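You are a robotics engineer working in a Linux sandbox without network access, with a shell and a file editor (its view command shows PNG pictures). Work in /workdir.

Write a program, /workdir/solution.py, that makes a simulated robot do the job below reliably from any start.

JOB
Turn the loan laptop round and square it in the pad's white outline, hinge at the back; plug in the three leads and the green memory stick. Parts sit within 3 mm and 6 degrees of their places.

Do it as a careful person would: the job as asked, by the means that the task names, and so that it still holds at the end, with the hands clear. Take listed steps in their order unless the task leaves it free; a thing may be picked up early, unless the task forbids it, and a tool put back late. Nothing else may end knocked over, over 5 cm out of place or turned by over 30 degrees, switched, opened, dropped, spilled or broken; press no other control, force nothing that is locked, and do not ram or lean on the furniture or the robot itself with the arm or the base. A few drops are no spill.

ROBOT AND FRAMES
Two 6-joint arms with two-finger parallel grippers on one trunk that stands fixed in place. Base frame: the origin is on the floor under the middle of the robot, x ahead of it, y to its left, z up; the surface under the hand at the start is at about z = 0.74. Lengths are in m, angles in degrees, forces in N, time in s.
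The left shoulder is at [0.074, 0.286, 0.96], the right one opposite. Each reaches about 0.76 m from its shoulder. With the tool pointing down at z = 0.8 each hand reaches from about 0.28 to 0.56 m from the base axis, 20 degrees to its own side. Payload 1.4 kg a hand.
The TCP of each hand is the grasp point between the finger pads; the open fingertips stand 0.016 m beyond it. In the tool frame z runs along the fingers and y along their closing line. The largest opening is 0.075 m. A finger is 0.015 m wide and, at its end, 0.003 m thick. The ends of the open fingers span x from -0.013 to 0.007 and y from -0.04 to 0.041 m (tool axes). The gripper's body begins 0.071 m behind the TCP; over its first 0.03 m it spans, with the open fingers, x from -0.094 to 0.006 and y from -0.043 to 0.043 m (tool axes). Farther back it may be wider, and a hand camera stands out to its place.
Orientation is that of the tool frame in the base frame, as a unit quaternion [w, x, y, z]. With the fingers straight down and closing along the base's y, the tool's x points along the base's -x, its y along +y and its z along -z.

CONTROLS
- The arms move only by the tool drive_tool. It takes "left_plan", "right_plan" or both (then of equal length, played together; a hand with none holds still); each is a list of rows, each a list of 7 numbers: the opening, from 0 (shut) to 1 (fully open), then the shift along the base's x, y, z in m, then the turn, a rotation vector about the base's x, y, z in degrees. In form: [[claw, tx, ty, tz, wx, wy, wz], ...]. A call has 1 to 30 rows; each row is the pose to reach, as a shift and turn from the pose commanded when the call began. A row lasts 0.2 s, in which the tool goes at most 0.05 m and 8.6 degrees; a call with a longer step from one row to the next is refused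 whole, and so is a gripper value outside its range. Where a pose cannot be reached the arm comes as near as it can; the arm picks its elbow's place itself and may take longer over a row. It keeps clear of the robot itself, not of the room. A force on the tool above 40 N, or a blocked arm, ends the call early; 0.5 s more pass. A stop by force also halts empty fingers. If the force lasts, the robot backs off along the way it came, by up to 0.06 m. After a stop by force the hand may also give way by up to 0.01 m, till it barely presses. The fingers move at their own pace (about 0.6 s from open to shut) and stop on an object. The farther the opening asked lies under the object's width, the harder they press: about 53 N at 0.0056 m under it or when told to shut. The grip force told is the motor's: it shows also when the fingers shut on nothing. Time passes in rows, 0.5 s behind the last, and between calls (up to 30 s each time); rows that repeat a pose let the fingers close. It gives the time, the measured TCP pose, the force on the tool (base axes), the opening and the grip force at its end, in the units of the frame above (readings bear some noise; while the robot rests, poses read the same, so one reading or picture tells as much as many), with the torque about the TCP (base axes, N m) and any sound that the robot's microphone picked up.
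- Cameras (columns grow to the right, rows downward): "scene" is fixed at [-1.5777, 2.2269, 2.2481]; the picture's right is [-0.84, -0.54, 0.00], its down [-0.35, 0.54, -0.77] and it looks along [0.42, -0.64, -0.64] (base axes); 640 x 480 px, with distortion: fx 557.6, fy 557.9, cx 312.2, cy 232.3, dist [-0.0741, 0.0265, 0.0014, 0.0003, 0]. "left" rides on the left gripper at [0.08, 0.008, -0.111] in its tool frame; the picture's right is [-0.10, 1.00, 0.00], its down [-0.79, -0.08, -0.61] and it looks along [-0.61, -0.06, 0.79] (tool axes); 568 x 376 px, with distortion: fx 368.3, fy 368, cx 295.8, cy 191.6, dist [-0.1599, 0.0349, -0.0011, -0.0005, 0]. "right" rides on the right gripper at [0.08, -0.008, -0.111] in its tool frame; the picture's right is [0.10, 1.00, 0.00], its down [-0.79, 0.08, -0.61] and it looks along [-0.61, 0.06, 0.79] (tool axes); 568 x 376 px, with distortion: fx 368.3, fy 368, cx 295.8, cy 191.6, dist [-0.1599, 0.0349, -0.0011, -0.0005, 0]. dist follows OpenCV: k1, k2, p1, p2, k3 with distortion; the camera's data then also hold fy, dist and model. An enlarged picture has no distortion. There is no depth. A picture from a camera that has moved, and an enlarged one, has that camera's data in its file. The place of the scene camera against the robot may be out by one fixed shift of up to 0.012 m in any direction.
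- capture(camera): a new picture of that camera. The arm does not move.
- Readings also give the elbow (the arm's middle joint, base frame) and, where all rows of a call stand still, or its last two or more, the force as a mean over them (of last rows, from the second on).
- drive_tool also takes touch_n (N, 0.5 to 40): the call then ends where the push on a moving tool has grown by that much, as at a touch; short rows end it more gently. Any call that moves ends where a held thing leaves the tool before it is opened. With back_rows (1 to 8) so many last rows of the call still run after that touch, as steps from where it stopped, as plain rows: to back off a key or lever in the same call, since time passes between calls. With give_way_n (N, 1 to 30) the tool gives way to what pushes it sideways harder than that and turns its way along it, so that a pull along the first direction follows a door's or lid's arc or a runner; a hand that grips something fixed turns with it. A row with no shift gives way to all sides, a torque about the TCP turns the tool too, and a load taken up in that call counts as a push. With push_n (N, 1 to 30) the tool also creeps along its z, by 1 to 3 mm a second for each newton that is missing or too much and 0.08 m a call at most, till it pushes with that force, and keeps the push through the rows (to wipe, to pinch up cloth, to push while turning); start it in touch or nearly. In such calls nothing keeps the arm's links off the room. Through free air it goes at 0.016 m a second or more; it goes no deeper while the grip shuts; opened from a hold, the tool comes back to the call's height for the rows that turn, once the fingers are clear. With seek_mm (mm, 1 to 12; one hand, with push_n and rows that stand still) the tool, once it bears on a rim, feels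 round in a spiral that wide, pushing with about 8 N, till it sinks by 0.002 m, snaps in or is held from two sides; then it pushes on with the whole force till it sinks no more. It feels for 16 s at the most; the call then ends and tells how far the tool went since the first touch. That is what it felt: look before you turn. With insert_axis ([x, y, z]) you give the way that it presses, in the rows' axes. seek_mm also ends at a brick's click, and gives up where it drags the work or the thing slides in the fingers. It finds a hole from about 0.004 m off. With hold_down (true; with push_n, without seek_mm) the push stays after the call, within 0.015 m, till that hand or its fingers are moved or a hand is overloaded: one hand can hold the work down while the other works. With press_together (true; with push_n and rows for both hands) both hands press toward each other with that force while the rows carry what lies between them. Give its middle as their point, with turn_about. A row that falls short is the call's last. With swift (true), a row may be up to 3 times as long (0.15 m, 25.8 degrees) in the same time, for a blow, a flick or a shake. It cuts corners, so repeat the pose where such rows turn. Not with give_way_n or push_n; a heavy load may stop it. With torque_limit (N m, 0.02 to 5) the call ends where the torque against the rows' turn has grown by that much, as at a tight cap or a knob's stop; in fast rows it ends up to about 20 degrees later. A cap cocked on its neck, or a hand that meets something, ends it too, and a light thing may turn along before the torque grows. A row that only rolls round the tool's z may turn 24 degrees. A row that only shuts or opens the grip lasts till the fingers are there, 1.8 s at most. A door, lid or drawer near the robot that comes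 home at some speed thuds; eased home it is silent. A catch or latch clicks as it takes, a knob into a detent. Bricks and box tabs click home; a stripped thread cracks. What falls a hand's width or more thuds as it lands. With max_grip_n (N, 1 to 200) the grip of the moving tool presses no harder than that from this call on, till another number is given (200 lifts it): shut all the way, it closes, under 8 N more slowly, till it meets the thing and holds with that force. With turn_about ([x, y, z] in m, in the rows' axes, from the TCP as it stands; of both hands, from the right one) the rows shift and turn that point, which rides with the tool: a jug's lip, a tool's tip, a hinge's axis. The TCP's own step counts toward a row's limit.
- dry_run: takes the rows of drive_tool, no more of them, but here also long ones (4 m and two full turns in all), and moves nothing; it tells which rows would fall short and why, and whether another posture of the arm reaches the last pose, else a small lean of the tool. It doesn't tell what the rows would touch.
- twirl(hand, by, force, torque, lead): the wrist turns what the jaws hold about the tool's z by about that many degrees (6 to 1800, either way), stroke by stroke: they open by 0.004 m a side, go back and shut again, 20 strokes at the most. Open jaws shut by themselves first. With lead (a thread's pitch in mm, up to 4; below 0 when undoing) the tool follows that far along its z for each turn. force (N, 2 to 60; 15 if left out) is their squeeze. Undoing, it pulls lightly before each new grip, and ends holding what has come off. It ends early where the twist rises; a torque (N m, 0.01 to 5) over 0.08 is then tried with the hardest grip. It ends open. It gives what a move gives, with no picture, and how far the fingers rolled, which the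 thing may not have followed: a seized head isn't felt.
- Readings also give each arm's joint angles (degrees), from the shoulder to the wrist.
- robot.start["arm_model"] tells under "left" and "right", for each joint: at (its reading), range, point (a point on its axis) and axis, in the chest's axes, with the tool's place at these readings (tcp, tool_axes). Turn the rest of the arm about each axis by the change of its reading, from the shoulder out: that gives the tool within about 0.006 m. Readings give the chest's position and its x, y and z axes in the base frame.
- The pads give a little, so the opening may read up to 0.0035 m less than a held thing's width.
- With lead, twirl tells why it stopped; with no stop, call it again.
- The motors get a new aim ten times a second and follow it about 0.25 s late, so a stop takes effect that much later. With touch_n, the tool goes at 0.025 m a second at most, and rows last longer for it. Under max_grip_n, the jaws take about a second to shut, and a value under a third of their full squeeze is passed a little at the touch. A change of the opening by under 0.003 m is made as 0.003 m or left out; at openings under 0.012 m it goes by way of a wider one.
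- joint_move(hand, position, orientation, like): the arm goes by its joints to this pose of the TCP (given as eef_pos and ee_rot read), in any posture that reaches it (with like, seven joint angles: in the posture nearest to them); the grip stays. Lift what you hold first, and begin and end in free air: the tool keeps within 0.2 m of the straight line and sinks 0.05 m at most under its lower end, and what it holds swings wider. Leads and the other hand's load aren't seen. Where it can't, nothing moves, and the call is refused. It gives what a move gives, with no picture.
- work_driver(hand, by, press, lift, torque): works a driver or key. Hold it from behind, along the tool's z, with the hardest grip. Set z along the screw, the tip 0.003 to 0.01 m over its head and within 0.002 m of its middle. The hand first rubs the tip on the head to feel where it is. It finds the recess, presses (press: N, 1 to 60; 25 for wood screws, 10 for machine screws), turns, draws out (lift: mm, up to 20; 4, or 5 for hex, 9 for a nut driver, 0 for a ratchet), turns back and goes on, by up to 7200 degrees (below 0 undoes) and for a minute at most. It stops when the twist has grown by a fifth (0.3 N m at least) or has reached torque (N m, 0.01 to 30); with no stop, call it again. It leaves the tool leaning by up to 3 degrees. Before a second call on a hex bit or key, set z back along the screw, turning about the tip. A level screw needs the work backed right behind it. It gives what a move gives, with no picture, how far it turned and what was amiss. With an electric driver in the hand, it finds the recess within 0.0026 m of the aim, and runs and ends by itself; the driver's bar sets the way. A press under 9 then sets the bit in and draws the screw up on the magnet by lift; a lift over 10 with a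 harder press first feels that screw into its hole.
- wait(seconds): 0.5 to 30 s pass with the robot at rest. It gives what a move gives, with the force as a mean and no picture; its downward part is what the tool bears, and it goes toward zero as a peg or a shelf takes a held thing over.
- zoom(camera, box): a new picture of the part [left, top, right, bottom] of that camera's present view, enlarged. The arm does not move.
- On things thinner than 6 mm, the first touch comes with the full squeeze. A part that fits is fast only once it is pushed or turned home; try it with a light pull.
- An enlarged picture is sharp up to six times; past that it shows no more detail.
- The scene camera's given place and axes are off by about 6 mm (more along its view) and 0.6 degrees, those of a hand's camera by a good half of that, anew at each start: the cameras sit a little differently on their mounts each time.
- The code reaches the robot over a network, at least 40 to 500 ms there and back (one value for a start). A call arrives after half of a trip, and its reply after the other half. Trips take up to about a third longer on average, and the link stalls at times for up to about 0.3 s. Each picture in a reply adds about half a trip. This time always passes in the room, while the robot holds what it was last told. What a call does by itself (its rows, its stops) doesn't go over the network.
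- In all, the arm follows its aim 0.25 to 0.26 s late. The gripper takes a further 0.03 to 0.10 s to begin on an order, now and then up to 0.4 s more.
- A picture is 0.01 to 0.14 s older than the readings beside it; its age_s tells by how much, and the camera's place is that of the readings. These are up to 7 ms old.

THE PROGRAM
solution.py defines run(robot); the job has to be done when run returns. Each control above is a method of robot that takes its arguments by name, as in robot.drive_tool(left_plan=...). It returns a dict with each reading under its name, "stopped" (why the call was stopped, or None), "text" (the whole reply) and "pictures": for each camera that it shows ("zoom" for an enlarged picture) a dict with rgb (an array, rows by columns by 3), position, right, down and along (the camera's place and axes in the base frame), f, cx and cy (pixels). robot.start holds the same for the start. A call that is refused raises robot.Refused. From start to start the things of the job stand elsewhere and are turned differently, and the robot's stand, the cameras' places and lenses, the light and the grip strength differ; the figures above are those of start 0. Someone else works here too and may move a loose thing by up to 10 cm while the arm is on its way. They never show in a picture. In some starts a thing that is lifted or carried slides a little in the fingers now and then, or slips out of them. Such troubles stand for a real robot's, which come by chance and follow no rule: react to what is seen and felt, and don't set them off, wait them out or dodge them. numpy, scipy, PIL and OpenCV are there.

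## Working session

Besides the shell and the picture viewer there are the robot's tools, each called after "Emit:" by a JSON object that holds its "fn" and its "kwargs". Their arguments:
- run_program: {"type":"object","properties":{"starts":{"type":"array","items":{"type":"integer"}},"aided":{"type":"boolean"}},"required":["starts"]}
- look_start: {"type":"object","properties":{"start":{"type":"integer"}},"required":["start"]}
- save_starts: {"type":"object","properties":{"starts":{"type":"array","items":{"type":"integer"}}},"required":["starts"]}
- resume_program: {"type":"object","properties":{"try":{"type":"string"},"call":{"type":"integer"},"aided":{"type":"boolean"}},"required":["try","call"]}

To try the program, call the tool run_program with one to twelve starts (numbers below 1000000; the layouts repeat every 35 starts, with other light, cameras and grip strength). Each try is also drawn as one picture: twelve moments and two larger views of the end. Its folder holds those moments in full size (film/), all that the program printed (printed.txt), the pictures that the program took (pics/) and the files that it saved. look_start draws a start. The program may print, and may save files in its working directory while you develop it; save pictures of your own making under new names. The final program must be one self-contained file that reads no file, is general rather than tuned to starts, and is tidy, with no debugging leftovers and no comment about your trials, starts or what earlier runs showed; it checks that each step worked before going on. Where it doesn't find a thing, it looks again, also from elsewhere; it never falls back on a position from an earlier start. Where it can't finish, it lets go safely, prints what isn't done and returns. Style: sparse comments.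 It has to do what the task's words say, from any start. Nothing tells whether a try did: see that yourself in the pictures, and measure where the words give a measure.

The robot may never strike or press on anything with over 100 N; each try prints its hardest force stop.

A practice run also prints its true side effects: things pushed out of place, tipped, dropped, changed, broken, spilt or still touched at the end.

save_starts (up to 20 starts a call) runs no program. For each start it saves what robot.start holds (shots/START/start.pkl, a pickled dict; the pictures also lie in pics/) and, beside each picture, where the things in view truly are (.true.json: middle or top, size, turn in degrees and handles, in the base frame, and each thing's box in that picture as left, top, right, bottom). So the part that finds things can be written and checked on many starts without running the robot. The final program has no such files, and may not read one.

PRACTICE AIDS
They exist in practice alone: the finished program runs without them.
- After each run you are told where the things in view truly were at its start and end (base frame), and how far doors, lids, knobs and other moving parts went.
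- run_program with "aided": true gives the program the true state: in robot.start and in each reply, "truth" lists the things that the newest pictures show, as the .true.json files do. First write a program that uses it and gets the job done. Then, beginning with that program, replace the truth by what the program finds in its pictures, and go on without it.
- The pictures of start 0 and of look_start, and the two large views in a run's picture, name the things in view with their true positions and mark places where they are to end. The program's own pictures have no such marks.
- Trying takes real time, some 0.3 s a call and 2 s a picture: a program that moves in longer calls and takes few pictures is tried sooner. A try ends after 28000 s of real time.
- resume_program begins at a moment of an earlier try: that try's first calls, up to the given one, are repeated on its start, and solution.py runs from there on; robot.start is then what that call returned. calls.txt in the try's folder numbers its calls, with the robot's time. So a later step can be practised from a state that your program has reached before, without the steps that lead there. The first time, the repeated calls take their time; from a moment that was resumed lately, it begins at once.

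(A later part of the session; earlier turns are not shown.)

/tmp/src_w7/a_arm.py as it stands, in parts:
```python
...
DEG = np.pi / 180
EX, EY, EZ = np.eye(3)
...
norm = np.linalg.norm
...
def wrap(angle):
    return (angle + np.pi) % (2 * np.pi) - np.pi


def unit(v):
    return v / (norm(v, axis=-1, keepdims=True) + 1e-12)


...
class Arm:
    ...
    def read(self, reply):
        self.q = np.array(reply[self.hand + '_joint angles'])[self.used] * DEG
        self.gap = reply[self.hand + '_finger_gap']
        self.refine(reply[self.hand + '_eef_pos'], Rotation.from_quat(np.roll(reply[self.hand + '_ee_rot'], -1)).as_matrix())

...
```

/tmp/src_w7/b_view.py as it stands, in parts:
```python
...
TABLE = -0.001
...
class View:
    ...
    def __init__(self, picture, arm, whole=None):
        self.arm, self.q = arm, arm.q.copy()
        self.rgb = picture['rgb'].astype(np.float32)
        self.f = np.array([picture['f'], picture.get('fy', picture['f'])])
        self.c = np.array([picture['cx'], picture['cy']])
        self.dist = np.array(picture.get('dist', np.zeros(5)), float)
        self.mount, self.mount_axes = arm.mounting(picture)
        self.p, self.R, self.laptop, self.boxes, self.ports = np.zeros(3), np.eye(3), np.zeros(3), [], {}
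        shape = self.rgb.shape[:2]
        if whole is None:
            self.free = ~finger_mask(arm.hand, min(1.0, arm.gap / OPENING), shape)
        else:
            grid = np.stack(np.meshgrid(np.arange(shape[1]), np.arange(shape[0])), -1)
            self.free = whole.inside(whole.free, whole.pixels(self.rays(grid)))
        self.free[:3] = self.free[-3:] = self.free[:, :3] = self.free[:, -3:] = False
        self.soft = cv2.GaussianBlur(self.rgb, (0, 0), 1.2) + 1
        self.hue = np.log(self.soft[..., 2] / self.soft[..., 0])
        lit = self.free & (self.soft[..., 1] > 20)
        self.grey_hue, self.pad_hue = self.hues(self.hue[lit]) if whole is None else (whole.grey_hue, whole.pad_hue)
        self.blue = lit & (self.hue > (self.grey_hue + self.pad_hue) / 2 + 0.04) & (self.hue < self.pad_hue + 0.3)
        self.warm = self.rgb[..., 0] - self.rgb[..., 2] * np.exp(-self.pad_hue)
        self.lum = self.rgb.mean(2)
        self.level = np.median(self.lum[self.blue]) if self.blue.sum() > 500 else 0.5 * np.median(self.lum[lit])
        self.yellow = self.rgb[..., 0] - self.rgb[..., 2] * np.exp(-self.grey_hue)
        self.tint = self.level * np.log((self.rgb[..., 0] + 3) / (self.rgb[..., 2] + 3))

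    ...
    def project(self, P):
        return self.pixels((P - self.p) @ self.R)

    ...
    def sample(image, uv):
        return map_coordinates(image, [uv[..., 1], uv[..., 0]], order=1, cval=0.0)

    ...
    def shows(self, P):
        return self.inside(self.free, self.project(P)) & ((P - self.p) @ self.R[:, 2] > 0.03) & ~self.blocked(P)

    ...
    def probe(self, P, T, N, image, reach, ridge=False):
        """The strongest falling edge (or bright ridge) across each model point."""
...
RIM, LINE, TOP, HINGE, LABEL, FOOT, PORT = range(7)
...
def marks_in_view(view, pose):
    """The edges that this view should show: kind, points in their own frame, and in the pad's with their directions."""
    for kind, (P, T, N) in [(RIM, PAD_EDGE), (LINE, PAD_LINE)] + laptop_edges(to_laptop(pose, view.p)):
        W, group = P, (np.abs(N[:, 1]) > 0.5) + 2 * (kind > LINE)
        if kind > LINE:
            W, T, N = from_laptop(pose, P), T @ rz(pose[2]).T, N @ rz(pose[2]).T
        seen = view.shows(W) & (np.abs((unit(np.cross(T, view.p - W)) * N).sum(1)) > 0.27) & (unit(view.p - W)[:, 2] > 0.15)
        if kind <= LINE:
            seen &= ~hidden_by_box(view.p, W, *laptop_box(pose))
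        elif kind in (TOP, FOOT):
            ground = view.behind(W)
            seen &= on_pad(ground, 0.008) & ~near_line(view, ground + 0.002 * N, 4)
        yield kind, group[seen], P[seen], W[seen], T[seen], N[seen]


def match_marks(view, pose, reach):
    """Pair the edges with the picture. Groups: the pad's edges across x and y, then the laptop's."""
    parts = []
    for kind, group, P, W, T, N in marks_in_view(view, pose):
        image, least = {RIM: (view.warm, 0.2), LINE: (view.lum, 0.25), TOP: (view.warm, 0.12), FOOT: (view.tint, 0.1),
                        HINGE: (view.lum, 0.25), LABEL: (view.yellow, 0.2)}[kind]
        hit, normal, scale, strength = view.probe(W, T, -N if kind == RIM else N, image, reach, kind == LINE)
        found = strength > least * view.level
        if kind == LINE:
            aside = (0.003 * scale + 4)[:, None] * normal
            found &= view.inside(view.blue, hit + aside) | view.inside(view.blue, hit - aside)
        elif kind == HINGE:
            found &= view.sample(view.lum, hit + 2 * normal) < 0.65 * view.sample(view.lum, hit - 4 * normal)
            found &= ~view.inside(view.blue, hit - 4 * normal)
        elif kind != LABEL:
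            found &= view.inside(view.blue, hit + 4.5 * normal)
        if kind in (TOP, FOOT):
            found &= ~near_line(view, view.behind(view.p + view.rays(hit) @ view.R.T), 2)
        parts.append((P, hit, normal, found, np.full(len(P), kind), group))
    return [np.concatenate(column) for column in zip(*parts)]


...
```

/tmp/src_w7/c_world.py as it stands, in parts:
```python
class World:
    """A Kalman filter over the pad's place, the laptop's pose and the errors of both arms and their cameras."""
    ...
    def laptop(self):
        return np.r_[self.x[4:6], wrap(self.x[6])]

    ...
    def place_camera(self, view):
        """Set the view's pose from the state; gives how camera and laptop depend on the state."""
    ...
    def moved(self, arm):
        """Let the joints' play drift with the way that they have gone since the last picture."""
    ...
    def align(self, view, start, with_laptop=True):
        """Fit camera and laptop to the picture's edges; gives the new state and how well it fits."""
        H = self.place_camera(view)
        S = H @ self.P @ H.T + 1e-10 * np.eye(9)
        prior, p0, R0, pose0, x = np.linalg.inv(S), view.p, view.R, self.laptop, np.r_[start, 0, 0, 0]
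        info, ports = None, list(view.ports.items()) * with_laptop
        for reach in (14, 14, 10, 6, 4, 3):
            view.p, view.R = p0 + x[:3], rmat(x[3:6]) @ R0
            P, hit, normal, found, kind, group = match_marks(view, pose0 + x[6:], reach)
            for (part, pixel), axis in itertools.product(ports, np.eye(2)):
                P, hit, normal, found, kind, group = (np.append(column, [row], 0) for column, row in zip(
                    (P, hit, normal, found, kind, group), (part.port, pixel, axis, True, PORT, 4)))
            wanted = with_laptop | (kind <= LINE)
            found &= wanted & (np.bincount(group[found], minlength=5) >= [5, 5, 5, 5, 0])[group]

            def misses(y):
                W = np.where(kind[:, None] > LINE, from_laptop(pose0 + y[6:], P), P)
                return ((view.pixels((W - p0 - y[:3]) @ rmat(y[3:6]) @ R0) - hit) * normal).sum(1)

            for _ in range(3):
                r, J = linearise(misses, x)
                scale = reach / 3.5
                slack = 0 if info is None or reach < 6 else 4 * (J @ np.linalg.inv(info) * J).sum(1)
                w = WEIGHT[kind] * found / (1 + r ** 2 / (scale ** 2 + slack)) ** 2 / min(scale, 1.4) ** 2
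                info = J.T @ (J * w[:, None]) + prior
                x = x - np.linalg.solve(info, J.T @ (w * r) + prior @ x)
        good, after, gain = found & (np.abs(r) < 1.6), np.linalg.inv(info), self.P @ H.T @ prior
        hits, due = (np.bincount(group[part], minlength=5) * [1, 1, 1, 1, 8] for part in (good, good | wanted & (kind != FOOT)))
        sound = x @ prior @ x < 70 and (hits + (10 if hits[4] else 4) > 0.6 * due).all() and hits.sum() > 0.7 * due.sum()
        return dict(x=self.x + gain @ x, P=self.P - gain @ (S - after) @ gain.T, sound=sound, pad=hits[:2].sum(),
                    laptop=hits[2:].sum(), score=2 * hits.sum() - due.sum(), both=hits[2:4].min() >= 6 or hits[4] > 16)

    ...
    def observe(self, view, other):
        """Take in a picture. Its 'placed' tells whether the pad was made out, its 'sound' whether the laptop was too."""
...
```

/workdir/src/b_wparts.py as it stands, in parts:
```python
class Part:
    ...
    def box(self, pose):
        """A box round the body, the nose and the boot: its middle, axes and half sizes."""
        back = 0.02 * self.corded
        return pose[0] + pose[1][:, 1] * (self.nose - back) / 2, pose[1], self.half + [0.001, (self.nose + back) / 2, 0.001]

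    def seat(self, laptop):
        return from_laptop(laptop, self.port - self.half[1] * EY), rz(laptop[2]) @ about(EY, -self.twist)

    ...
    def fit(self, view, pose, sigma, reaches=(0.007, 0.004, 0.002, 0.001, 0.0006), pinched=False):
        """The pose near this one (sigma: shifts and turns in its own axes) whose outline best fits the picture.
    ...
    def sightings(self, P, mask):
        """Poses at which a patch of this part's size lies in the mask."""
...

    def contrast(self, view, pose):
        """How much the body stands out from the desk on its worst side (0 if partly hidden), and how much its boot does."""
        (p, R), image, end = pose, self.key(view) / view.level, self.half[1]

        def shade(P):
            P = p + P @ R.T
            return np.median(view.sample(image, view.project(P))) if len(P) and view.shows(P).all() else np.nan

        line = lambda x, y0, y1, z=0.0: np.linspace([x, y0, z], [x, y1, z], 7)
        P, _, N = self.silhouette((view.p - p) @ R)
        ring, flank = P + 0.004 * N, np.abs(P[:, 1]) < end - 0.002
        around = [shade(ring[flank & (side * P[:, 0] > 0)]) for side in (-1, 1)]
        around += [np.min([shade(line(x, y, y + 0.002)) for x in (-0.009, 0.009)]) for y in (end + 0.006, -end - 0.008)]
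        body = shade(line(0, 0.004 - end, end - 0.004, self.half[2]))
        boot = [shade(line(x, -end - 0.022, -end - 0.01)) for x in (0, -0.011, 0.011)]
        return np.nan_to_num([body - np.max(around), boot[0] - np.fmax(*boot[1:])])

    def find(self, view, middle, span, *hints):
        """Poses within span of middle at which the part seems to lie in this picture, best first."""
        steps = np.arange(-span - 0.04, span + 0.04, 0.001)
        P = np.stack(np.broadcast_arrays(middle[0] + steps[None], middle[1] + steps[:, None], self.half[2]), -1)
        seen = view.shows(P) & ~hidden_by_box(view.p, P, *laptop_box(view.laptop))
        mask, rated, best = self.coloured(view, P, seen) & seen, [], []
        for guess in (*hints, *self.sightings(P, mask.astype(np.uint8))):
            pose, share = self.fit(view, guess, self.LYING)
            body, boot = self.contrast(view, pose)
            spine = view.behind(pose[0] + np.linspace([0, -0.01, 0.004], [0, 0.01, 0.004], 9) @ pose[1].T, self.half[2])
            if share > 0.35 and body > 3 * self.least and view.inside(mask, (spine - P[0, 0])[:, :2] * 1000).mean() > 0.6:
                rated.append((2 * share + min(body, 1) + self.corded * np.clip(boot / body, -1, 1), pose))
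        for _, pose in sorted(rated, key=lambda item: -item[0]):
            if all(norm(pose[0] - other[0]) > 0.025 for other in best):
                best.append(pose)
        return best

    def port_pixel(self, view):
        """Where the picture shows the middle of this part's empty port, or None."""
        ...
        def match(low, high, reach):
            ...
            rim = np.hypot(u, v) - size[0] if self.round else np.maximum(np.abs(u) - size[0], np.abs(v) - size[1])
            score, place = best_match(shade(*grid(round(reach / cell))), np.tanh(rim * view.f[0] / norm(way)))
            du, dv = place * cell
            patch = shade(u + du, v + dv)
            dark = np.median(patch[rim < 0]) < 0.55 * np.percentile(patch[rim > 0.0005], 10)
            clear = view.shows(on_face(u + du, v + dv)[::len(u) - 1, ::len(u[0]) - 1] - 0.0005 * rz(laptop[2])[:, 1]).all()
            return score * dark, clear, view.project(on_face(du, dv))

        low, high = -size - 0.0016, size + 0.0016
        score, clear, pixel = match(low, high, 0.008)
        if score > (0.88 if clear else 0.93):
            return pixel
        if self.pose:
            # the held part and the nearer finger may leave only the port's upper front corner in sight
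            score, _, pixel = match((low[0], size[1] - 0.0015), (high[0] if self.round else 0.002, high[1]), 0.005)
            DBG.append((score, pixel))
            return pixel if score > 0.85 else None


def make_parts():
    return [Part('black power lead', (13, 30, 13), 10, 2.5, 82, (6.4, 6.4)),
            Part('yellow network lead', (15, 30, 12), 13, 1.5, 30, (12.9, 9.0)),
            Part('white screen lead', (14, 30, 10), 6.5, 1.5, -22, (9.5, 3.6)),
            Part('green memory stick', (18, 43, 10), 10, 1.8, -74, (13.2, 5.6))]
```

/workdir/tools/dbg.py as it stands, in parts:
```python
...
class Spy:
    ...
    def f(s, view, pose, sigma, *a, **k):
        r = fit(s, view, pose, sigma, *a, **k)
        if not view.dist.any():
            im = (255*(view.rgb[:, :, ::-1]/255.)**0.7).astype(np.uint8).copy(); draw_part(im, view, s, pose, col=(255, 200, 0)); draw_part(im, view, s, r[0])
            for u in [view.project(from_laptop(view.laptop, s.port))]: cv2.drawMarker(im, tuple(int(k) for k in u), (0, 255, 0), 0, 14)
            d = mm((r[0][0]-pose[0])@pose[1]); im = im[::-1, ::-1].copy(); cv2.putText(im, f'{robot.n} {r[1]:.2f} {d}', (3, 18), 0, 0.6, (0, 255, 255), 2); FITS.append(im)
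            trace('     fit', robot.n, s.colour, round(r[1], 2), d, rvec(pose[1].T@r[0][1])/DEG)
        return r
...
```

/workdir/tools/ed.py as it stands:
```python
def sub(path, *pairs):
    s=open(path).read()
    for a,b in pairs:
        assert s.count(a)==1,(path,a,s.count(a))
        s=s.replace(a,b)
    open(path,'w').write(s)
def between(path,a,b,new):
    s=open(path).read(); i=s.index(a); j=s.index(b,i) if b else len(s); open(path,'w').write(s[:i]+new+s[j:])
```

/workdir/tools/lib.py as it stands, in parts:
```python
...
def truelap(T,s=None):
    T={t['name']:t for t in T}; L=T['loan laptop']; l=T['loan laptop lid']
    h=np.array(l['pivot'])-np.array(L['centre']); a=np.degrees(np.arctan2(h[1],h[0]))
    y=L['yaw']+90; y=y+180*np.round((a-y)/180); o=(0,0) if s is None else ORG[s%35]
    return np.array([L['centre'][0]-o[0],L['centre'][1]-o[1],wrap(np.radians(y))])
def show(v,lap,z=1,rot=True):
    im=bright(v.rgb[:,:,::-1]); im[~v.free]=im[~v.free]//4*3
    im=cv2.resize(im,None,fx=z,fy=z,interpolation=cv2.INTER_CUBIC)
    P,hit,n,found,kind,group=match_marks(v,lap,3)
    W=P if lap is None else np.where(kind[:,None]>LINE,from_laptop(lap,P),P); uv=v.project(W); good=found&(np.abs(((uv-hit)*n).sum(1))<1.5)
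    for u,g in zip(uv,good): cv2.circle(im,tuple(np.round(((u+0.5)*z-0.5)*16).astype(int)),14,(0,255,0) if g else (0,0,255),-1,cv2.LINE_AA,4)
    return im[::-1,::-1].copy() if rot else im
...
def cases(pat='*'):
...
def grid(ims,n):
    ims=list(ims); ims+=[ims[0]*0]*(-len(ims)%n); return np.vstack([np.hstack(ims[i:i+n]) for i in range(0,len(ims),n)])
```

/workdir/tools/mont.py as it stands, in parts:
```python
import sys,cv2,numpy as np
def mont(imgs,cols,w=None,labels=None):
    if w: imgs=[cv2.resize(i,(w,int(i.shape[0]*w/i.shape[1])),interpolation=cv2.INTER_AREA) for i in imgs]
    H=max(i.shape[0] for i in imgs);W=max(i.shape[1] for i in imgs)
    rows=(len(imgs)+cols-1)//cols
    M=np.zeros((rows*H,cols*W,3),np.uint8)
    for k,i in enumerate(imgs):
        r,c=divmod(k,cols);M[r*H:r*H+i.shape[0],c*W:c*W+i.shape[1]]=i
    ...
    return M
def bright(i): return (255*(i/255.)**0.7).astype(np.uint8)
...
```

View /tmp/a.png

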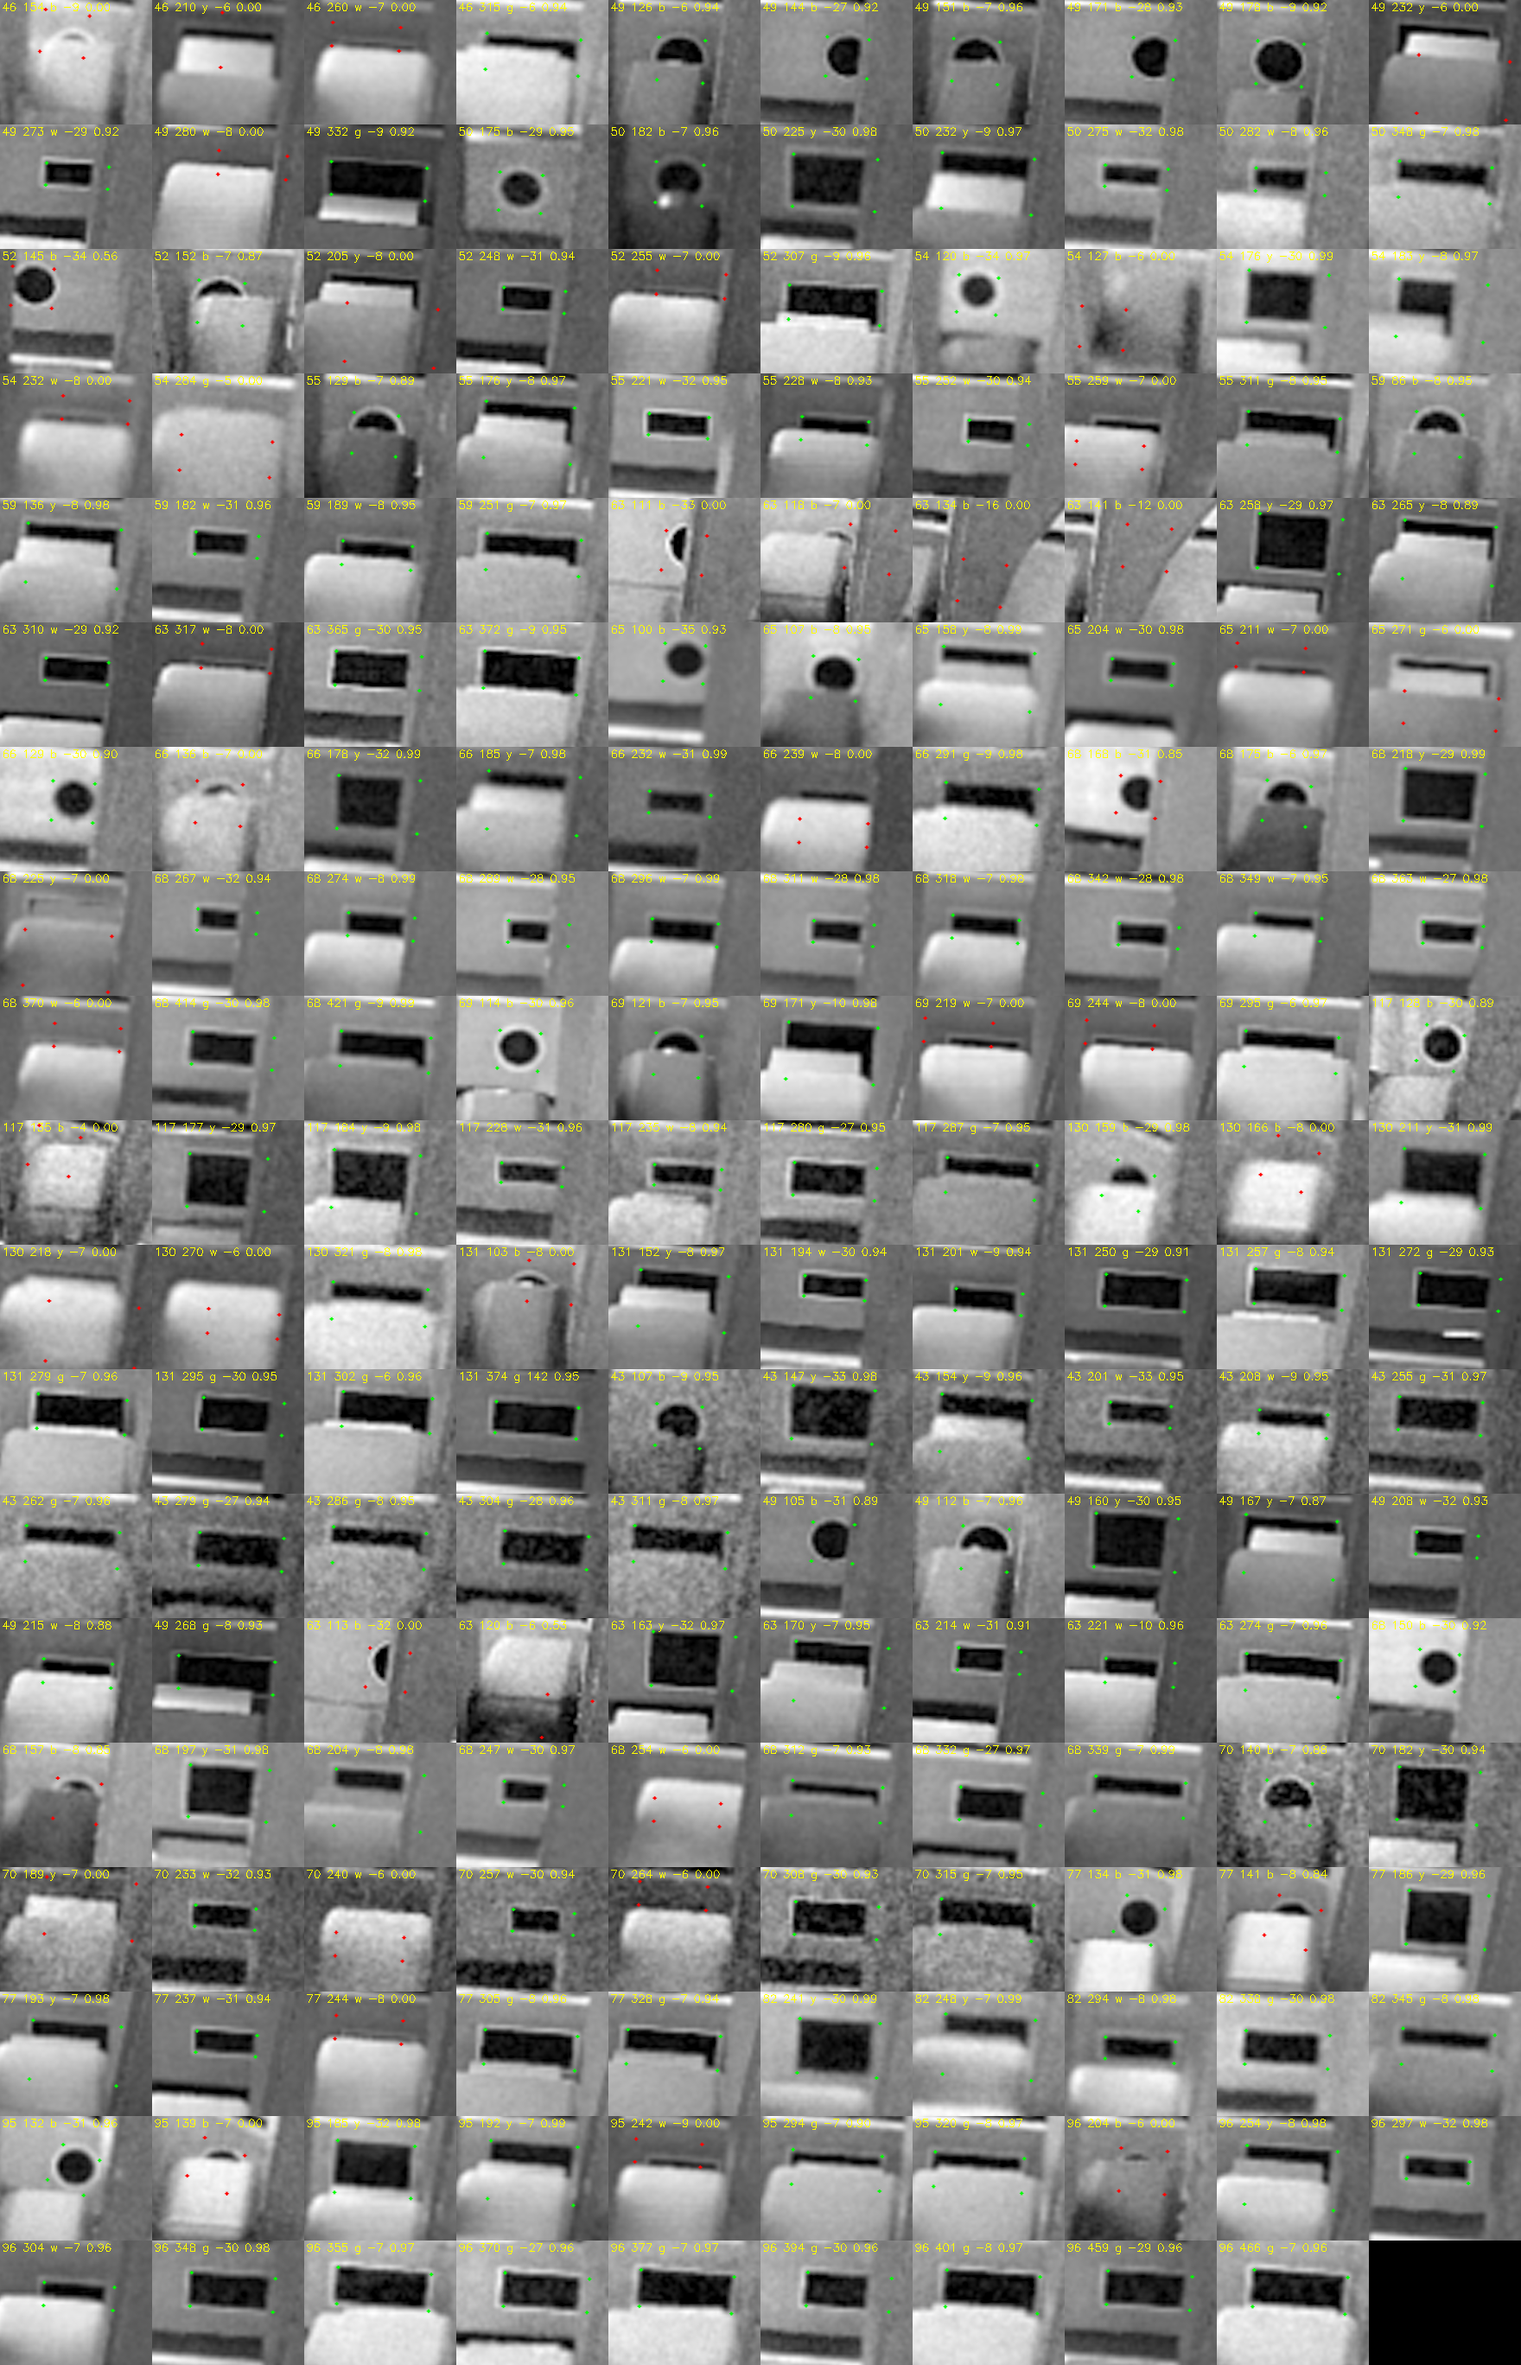

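```bash
cd /workdir; cp src/b_wparts.py /tmp/keep.py; python3 - <<'E'
s=open('/workdir/src/b_wparts.py').read()
s=s.replace("        if score > (0.88 if clear else 0.93):\n","        if score > 0.9 and self.pose: DBG.append((self.colour, pixel, match((low[0], size[1] - 0.0015), (high[0] if self.round else 0.002, high[1]), 0.005), norm(way)/view.f[0]))\n        if score > (0.88 if clear else 0.93):\n").replace("            DBG.append((score, pixel))\n","")
open('/workdir/src/b_wparts.py','w').write(s)
E
cat > /tmp/t.py <<'E'
from lib import *
import lib
DBG=lib.DBG=[]
for o,make in cases('*'):
    if o['want']:
        w,v,other=make(); w.moved(v.arm); w.place_camera(v); self=[p for p in w.parts if p.colour==o['want'][0]][0]; view=v
        v.boxes=[p.box(p.pose or p.seat(w.laptop)) for p in w.parts if p.pose or p.home]
        self.port_pixel(v)
np.set_printoptions(precision=2)
for c in ('black','yellow','white','green'):
    d=np.array([(m[2]-p)*s*1000 for k,p,m,s in DBG if k==c and m[0]>0.85]); print(c,len(d),d.mean(0),d.std(0))
E
./py /tmp/t.py; grep -v "DBG" /tmp/keep.py > src/b_wparts.py
```

```text
black 17 [ 0.04 -0.36] [0.08 0.1 ]
yellow 11 [-0.19 -0.24] [0.1  0.07]
white 11 [-0.17 -0.29] [0.1  0.05]
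green 34 [-0.31 -0.24] [0.1  0.07]
```

```bash
cd /workdir; cat > /tmp/e.py <<'E'
from ed import *
sub('src/b_wparts.py',
 ("(6.4, 6.4)","(5.8, 5.8)"),("(12.9, 9.0)","(12.5, 8.5)"),("(9.5, 3.6)","(9.1, 3.1)"),("(13.2, 5.6)","(12.6, 5.1)"),
 ("low, high = -size - 0.0016, size + 0.0016","low, high = -size - 0.0018, size + 0.0018"),("size[1] - 0.0015)","size[1] - 0.0013)"),
 ('''    def contrast(self, view, pose):
        """How much the body stands out from the desk on its worst side (0 if partly hidden), and how much its boot does."""''',
  '''    def contrast(self, view, pose, may_hide=0):
        """How much the body stands out on its worst side (0 if more sides are hidden than may be), and how much its boot does."""'''),
 ("        return np.nan_to_num([body - np.max(around), boot[0] - np.fmax(*boot[1:])])",
  "        return np.nan_to_num([body - np.sort(around)[-1 - min(may_hide, np.isnan(around).sum())], boot[0] - np.fmax(*boot[1:])])"),
 ("        for guess in (*hints, *self.sightings(P, mask.astype(np.uint8))):\n            pose, share = self.fit(view, guess, self.LYING)\n            body, boot = self.contrast(view, pose)\n",
  "        for i, guess in enumerate((*hints, *self.sightings(P, mask.astype(np.uint8)))):\n            pose, share = self.fit(view, guess, self.LYING)\n            body, boot = self.contrast(view, pose, int(i < len(hints)))\n"),
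)
sub('src/b_view.py',
 ('''    """Pair the edges with the picture. Groups: the pad's edges across x and y, then the laptop's."""''',
  '''    """Pair the edges with the picture, and tell which ought to show. Groups: the pad's across x and y, then the laptop's."""'''),
 ("        parts.append((P, hit, normal, found, np.full(len(P), kind), group))",
  "        due = (kind != FOOT) & (view.sample(view.soft[..., 2], view.project(W) + 6 * normal) > max(0.6 * view.level, 22))\n        parts.append((P, hit, normal, found, due, np.full(len(P), kind), group))"),
)
sub('src/c_world.py',
 ("            P, hit, normal, found, kind, group = match_marks(view, pose0 + x[6:], reach)\n            for (part, pixel), axis in itertools.product(ports, np.eye(2)):\n                P, hit, normal, found, kind, group = (np.append(column, [row], 0) for column, row in zip(\n                    (P, hit, normal, found, kind, group), (part.port, pixel, axis, True, PORT, 4)))\n",
  "            marks = match_marks(view, pose0 + x[6:], reach)\n            for (part, pixel), axis in itertools.product(ports, np.eye(2)):\n                marks = [np.append(column, [row], 0) for column, row in zip(marks, (part.port, pixel, axis, True, True, PORT, 4))]\n            P, hit, normal, found, due, kind, group = marks\n"),
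 ("good | wanted & (kind != FOOT)))","good | wanted & due))"),
)
sub('tools/lib.py',("P,hit,n,found,kind,group=match_marks","P,hit,n,found,due,kind,group=match_marks"))
E
./py /tmp/e.py; cat > /tmp/ev.py <<'E'
from lib import *
pat=sys.argv[1] if len(sys.argv)>1 else '*'
import collections
S=collections.Counter()
for o,make in cases(pat):
    if o['run']=='030_start96' and o['i']>760 or o['run']=='030_start131' and o['i']>374: continue
    w,v,other=make(); w.observe(v,other); s=int(o['run'][9:]); T=o['T']; e=None
    if 'loan laptop' in T and 'loan laptop lid' in T and v.sound:
        t=truelap(T.values(),s); e=np.r_[(w.laptop-t)[:2]*1000,wrap(w.laptop[2]-t[2])/DEG]
    bad=e is not None and (norm(e[:2])>3.5 or abs(e[2])>1.6)
    S[(int(o['res'][0]),int(v.sound))]+=1
    if bad or not v.sound and (o['want'] or o['res'][0]): print(o['run'],o['i'],o['hand'],o['want'] and o['want'][0],o['res'],'->',v.sound,v.placed,len(v.ports),e,'z',round(v.p[2],2),flush=True)
print(S)
E
(./py /tmp/ev.py '029*' > /tmp/ev1.txt 2>&1 &) ; ./py /tmp/ev.py '030*' > /tmp/ev2.txt 2>&1; sleep 5; cat /tmp/ev1.txt /tmp/ev2.txt
```

```text
029_start63 134 right black (False, False, []) -> False False 0 None z 0.05
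029_start63 141 right black (False, False, []) -> True True 0 [ 3.  15.6  3.3] z 0.06
029_start63 168 right None (True, True, ['y', 'w']) -> False True 2 None z 0.1
Counter({(1, 1): 504, (0, 0): 25, (0, 1): 10, (1, 0): 1})
030_start130 133 left None (True, True, []) -> True True 0 [-3.7 -0.2  0.6] z 0.27
030_start131 272 right green (False, False, []) -> False False 1 None z 0.08
030_start131 295 right green (False, False, []) -> False False 1 None z 0.08
030_start68 332 right green (False, True, []) -> False True 1 None z 0.08
030_start96 370 right green (False, False, []) -> False False 1 None z 0.08
030_start96 394 right green (False, False, []) -> False False 1 None z 0.08
030_start96 480 right green (False, False, []) -> False False 1 None z 0.08
030_start96 505 right green (False, False, []) -> False False 1 None z 0.08
030_start96 590 right green (False, False, []) -> False False 1 None z 0.08
030_start96 614 right green (False, False, ['g']) -> False False 1 None z 0.08
030_start96 643 right green (False, False, ['g']) -> False False 1 None z 0.08
030_start96 667 right green (False, False, []) -> False False 1 None z 0.07
030_start96 674 right green (False, False, []) -> True True 1 [ 7.1 21.1 -0.7] z 0.08
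Counter({(1, 1): 486, (0, 1): 70, (0, 0): 61})
```

```bash
cd /workdir; cat > /tmp/t.py <<'E'
from lib import *
ims=[]
al=World.align
def f(s,v,start,wl=True):
    r=al(s,v,start,wl); print('    ',wl,{k:r[k] for k in ('sound','pad','laptop','score')},r.get('dbg')); return r
World.align=f
for pat,idx in (('030_start96',(370,480,674)),('030_start131',(272,)),('029_start63',(134,141))):
  for o,make in cases(pat):
    if o['i'] in idx:
        print(pat,o['i']); w,v,other=make(); w.observe(v,other); im=show(v,w.laptop,1.4); cv2.putText(im,f"{o['i']} {v.sound}",(3,18),0,0.6,(0,255,255),2); ims.append(im)
cv2.imwrite('/tmp/a.png',grid(ims,2))
E
sed -i 's/sound=sound, pad=/dbg=(hits, due, round(x @ prior @ x)), sound=sound, pad=/' src/c_world.py; ./py /tmp/t.py | sed 's/np.int64//g; s/np.//g; s/array//g'
```

```text
030_start96 370
     True {'sound': False_, 'pad': (15), 'laptop': (16), 'score': (7)} (([ 0, 15,  0,  0, 16]), ([ 0, 29, 10,  0, 16]), 2)
     True {'sound': False_, 'pad': (20), 'laptop': (16), 'score': (19)} (([ 0, 20,  0,  0, 16]), ([ 0, 27, 10,  0, 16]), 0)
     True {'sound': False_, 'pad': (19), 'laptop': (16), 'score': (13)} (([ 0, 19,  0,  0, 16]), ([ 0, 23, 18,  0, 16]), 7)
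     True {'sound': True_, 'pad': (19), 'laptop': (24), 'score': (29)} (([ 0, 19,  8,  0, 16]), ([ 0, 23, 18,  0, 16]), 21)
     False {'sound': True_, 'pad': (20), 'laptop': (0), 'score': (13)} (([ 0, 20,  0,  0,  0]), ([ 0, 27,  0,  0,  0]), 0)
030_start96 480
     True {'sound': False_, 'pad': (13), 'laptop': (16), 'score': (6)} (([ 0, 13,  0,  0, 16]), ([ 0, 29,  7,  0, 16]), 2)
     True {'sound': False_, 'pad': (18), 'laptop': (16), 'score': (14)} (([ 0, 18,  0,  0, 16]), ([ 0, 31,  7,  0, 16]), 1)
     True {'sound': True_, 'pad': (18), 'laptop': (22), 'score': (24)} (([ 0, 18,  6,  0, 16]), ([ 0, 25, 15,  0, 16]), 11)
     True {'sound': False_, 'pad': (18), 'laptop': (16), 'score': (14)} (([ 0, 18,  0,  0, 16]), ([ 0, 24, 14,  0, 16]), 21)
     False {'sound': False_, 'pad': (18), 'laptop': (0), 'score': (5)} (([ 0, 18,  0,  0,  0]), ([ 0, 31,  0,  0,  0]), 0)
030_start96 674
     True {'sound': True_, 'pad': (20), 'laptop': (16), 'score': (24)} (([ 0, 20,  0,  0, 16]), ([ 0, 22, 10,  0, 16]), 6)
030_start131 272
     True {'sound': False_, 'pad': (12), 'laptop': (22), 'score': (10)} (([ 0, 12,  6,  0, 16]), ([ 0, 26, 16,  0, 16]), 4)
     True {'sound': True_, 'pad': (20), 'laptop': (22), 'score': (28)} (([ 0, 20,  6,  0, 16]), ([ 0, 22, 18,  0, 16]), 1)
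     True {'sound': True_, 'pad': (18), 'laptop': (25), 'score': (25)} (([ 0, 18,  9,  0, 16]), ([ 0, 22, 23,  0, 16]), 9)
     True {'sound': False_, 'pad': (18), 'laptop': (17), 'score': (9)} (([ 0, 18,  1,  0, 16]), ([ 0, 21, 24,  0, 16]), 20)
     False {'sound': True_, 'pad': (20), 'laptop': (0), 'score': (18)} (([ 0, 20,  0,  0,  0]), ([ 0, 22,  0,  0,  0]), 1)
029_start63 134
     True {'sound': False_, 'pad': (36), 'laptop': (0), 'score': (-2)} (([ 0, 36,  0,  0,  0]), ([18, 56,  0,  0,  0]), 1)
     True {'sound': False_, 'pad': (36), 'laptop': (0), 'score': (-2)} (([ 0, 36,  0,  0,  0]), ([18, 56,  0,  0,  0]), 1)
     True {'sound': False_, 'pad': (29), 'laptop': (0), 'score': (9)} (([ 0, 29,  0,  0,  0]), ([18, 29,  2,  0,  0]), 2)
     True {'sound': False_, 'pad': (29), 'laptop': (0), 'score': (11)} (([ 0, 29,  0,  0,  0]), ([18, 29,  0,  0,  0]), 2)
     False {'sound': False_, 'pad': (36), 'laptop': (0), 'score': (-2)} (([ 0, 36,  0,  0,  0]), ([18, 56,  0,  0,  0]), 1)
029_start63 141
     True {'sound': True_, 'pad': (55), 'laptop': (0), 'score': (39)} (([22, 33,  0,  0,  0]), ([23, 48,  0,  0,  0]), 0)
```

View /tmp/a.png

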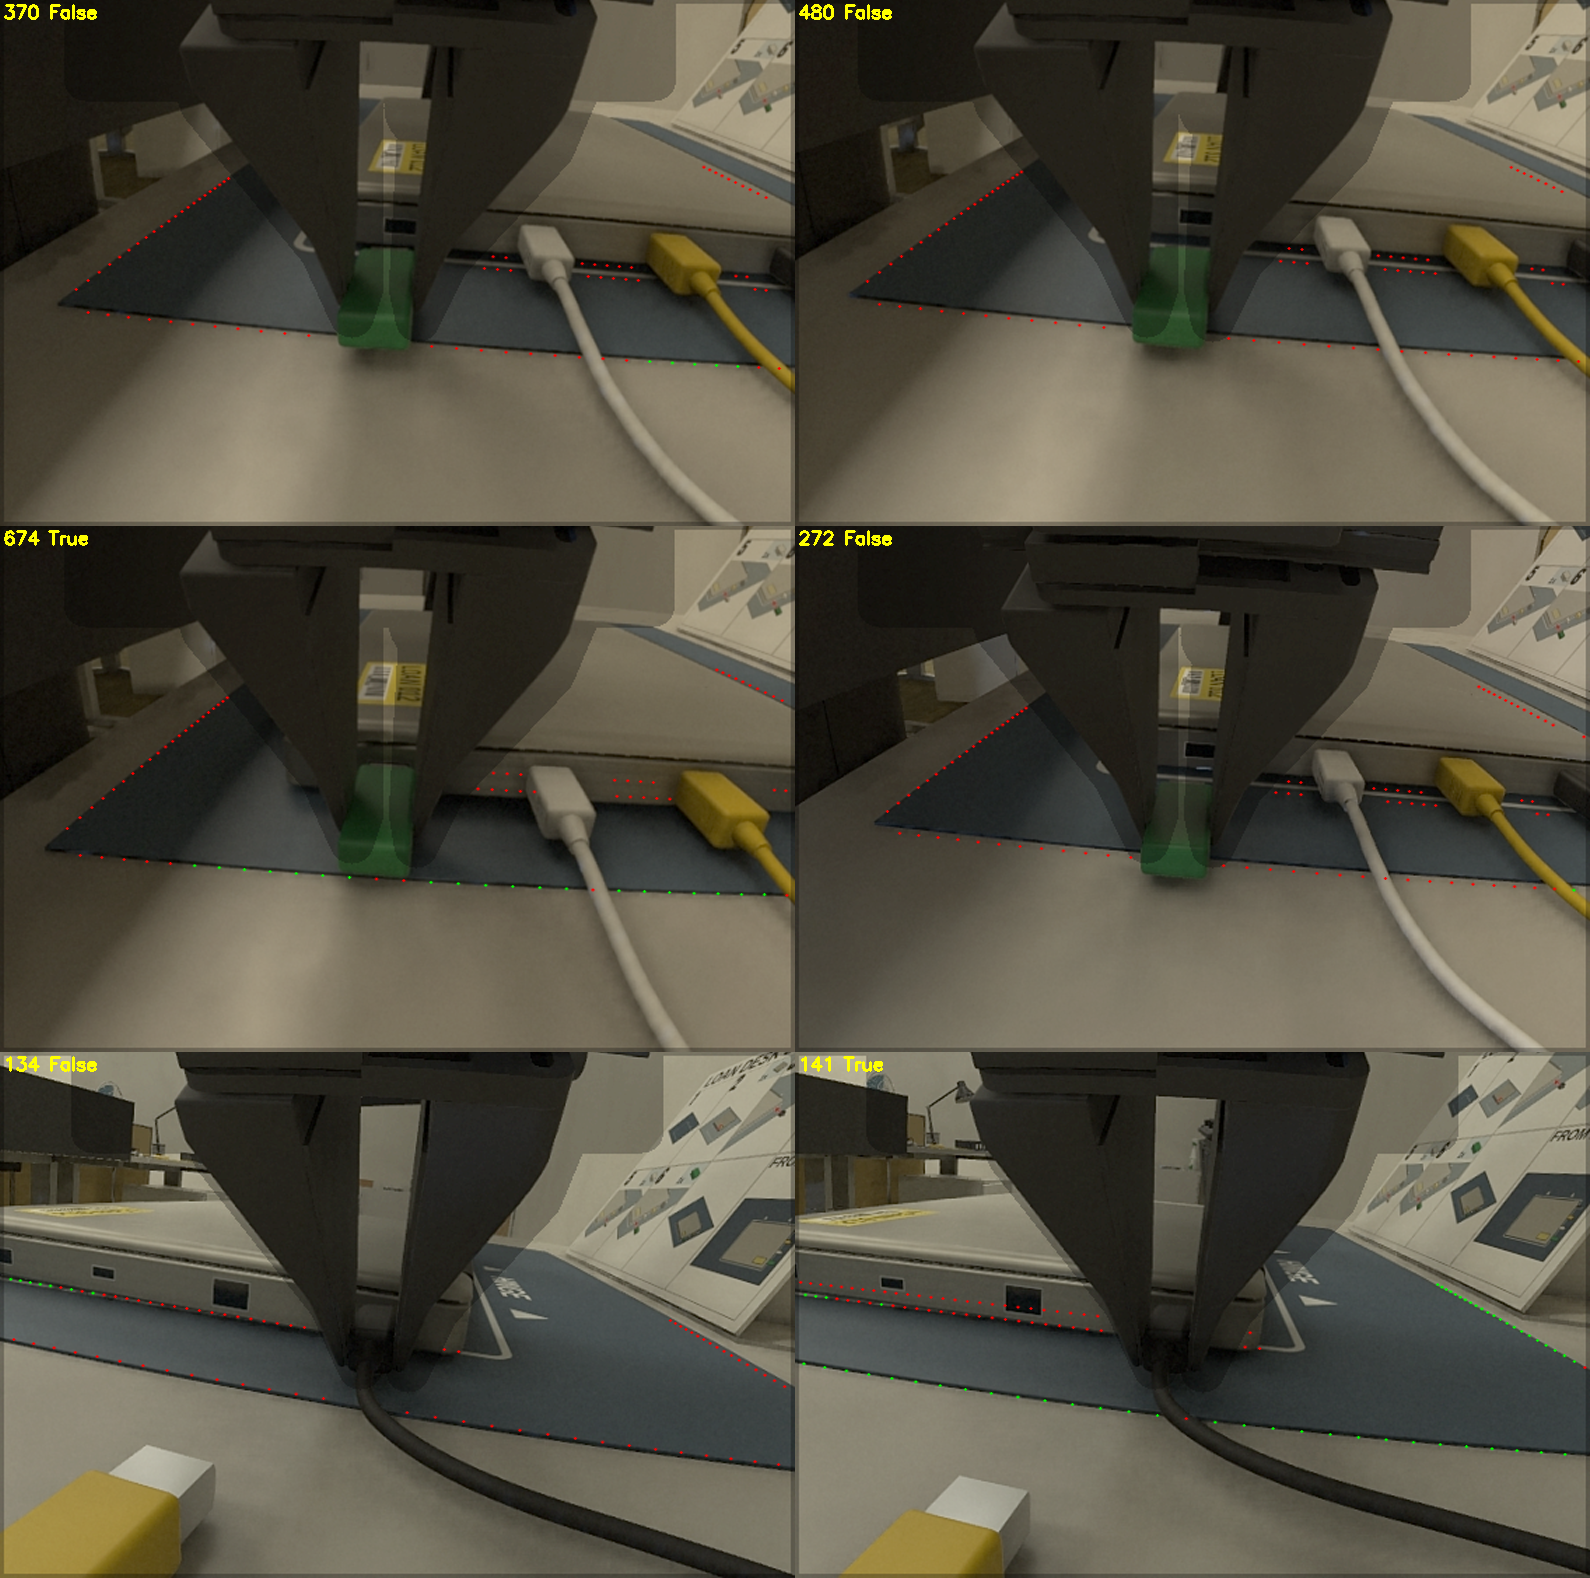

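```bash
cd /workdir; cat > /tmp/t.py <<'E'
from lib import *
for pat,idx in (('030_start96',(370,)),('030_start131',(272,))):
  for o,make in cases(pat):
    if o['i'] in idx:
        w,v,other=make(); w.observe(v,other); r=w.align(v,np.zeros(6)); w.x=r['x']; w.place_camera(v)
        print('level',v.level,v.grey_hue,v.pad_hue)
        for kind,group,P,W,T,N in marks_in_view(v,w.laptop):
            if kind in (RIM,LINE):
                m=group==1
                hit,normal,scale,strength=v.probe(W[m],T[m],-N[m] if kind==RIM else N[m],v.warm if kind==RIM else v.lum,4,kind==LINE)
                aside=((0.003*scale+4) if kind==LINE else 4.5+0*scale)[:,None]*normal
                print(kind,'str',np.round(strength/v.level*100).astype(int),'\n  hue',np.round(v.sample(v.hue,hit+aside)*100).astype(int),'\n  g',v.sample(v.soft[...,1],hit+aside).astype(int),'\n  off',((hit-v.project(W[m]))*normal).sum(1))
E
./py /tmp/t.py
```

```text
level 33.0 -0.37510312 0.010049401
0 str [ 22  25  27  28  30  33  39  42  51  50  45  32  41  46  42  46  44   7  50  55  56  57  59  56  48   0 174] 
  hue [  -5   -1    4   -4    1   -5   -6   -7   -2    0   -2   -3    0    2    2    4    4  -29    5    8    8    9   10    8    4 -217    6] 
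  g [13 13 13 14 16 27 36 42 48 48 47 34 35 35 33 33 31 69 35 42 42 41 42 39 23 82 43] 
  off [-0.2 -0.8 -0.5 -0.7 -1.  -1.  -1.1 -1.4 -1.2 -1.4 -1.5 -1.8 -1.9 -1.8 -2.  -2.2 -2.2 -3.8 -2.3 -2.3 -2.6 -2.7 -2.7 -2.6 -2.8  0.  -0.7]
1 str [ 66  71  68  84  79  70  71  57 102  84] 
  hue [ 1  0 -1 -1  0 -3 -7 -7  5  4] 
  g [22 21 17 22 24 23 21 19 27 24] 
  off [-0.6 -0.6 -0.5 -0.2 -0.2 -0.1 -0.1  0.   0.3  0.4]
level 29.0 -0.31448987 0.0876604
0 str [ 46  36  45  44  46  46  50  56  64  72  70  44  48  55  59  60  35  54  73  78  78  80  81  75  57 205  91] 
  hue [ 19  15  18  16  19  16   6   7  11  10  11   6  14  15  17  15 -13  11  13  10  11  11  13  10 -78   9  15] 
  g [13 13 15 16 17 18 25 30 34 36 35 25 26 28 27 26 42 29 36 37 40 41 39 31 34 44 45] 
  off [-0.4 -0.3 -0.4 -0.5 -0.6 -0.5 -0.7 -0.8 -0.8 -0.9 -1.  -1.6 -1.6 -1.7 -1.9 -1.9 -2.1 -2.1 -2.  -2.1 -2.2 -2.2 -2.4 -2.5 -3.   3.1 -3.1]
1 str [ 79  77  58 118 114  95  86  62 121 117] 
  hue [ 6  1  2  2  2  0 -3 -6 10  8] 
  g [14 16 13 20 21 20 20 15 33 29] 
  off [-0.7 -0.7 -0.7 -0.3 -0.3 -0.2 -0.1 -0.   0.3  0.3]
```

```bash
cd /workdir; cat > /tmp/e.py <<'E'
from ed import *
sub('src/b_view.py',
 ("lit = self.free & (self.soft[..., 1] > 20)","lit = self.free & (self.soft[..., 1] > min(20, 0.22 * np.median(self.soft[self.free, 1])))"),
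 ("        W, group = P, (np.abs(N[:, 1]) > 0.5) + 2 * (kind > LINE)\n",
  "        if kind == RIM:\n            P = P + np.outer(((view.p - P) * N).sum(1) > 0, TABLE * EZ)\n        W, group = P, (np.abs(N[:, 1]) > 0.5) + 2 * (kind > LINE)\n"),
 ("        seen = view.shows(W) & (np.abs((unit(np.cross(T, view.p - W)) * N).sum(1)) > 0.27) & (unit(view.p - W)[:, 2] > 0.15)\n",
  "        seen = view.shows(W) & (np.abs((unit(np.cross(T, view.p - W)) * N).sum(1)) > 0.27)\n        seen &= unit(view.p - W)[:, 2] > (0.3 if kind == HINGE else 0.15)\n"),
)
E
./py /tmp/e.py; cat > /tmp/ev.py <<'E'
from lib import *
pat=sys.argv[1] if len(sys.argv)>1 else '*'
import collections
S=collections.Counter(); E=[]
for o,make in cases(pat):
    if o['run']=='030_start96' and o['i']>760 or o['run']=='030_start131' and o['i']>374: continue
    w,v,other=make(); w.observe(v,other); s=int(o['run'][9:]); T=o['T']; e=None
    if 'loan laptop' in T and 'loan laptop lid' in T and v.sound:
        t=truelap(T.values(),s); e=np.r_[(w.laptop-t)[:2]*1000,wrap(w.laptop[2]-t[2])/DEG]; E.append(e)
    bad=e is not None and (norm(e[:2])>3.5 or abs(e[2])>1.6)
    S[(int(o['res'][0]),int(v.sound))]+=1
    if bad or not v.sound and (o['want'] or o['res'][0]): print(o['run'],o['i'],o['hand'],o['want'] and o['want'][0],o['res'],'->',v.sound,v.placed,len(v.ports),e,'z',round(v.p[2],2),flush=True)
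print(S, np.round(np.median(E,0),2).tolist(), np.round(np.median(np.abs(E),0),2).tolist())
E
(./py /tmp/ev.py '029*' > /tmp/ev1.txt 2>&1 &) ; ./py /tmp/ev.py '030*' > /tmp/ev2.txt 2>&1; sleep 5; cat /tmp/ev1.txt /tmp/ev2.txt
```

```text
029_start49 214 right None (True, True, []) -> False True 0 None z 0.1
029_start52 300 right green (True, True, ['g']) -> False True 1 None z 0.09
029_start54 99 right None (True, True, []) -> False False 0 None z 0.12
029_start55 118 right None (True, True, []) -> False False 0 None z 0.07
029_start63 100 right None (True, True, []) -> False True 0 None z 0.09
029_start63 134 right black (False, False, []) -> False False 0 None z 0.05
029_start63 141 right black (False, False, []) -> True True 0 [ 2.9 15.6  3.3] z 0.06
029_start63 168 right None (True, True, ['y', 'w']) -> False True 2 None z 0.1
029_start65 96 right None (True, True, []) -> False False 0 None z 0.07
029_start65 190 right None (True, True, []) -> False False 0 None z 0.29
029_start65 245 right None (True, True, []) -> False False 0 None z 0.14
Counter({(1, 1): 496, (0, 0): 21, (0, 1): 14, (1, 0): 9}) [-0.02, -0.04, 0.03] [0.4, 0.33, 0.22]
030_start117 163 right None (True, True, []) -> False False 0 None z 0.27
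030_start117 224 right None (True, True, []) -> False False 0 None z 0.11
030_start130 133 left None (True, True, []) -> True True 0 [-3.7 -0.2  0.6] z 0.27
030_start131 92 right None (True, True, ['b']) -> False True 1 None z 0.07
030_start82 167 right None (True, True, []) -> False False 0 None z 0.1
030_start95 74 right None (True, True, []) -> False True 0 None z 0.27
030_start96 667 right green (False, False, []) -> False False 1 None z 0.07
030_start96 674 right green (False, False, []) -> True True 1 [ 7.1 20.2 -0.5] z 0.08
Counter({(1, 1): 481, (0, 1): 82, (0, 0): 49, (1, 0): 5}) [0.16, 0.06, 0.01] [0.38, 0.35, 0.19]
```

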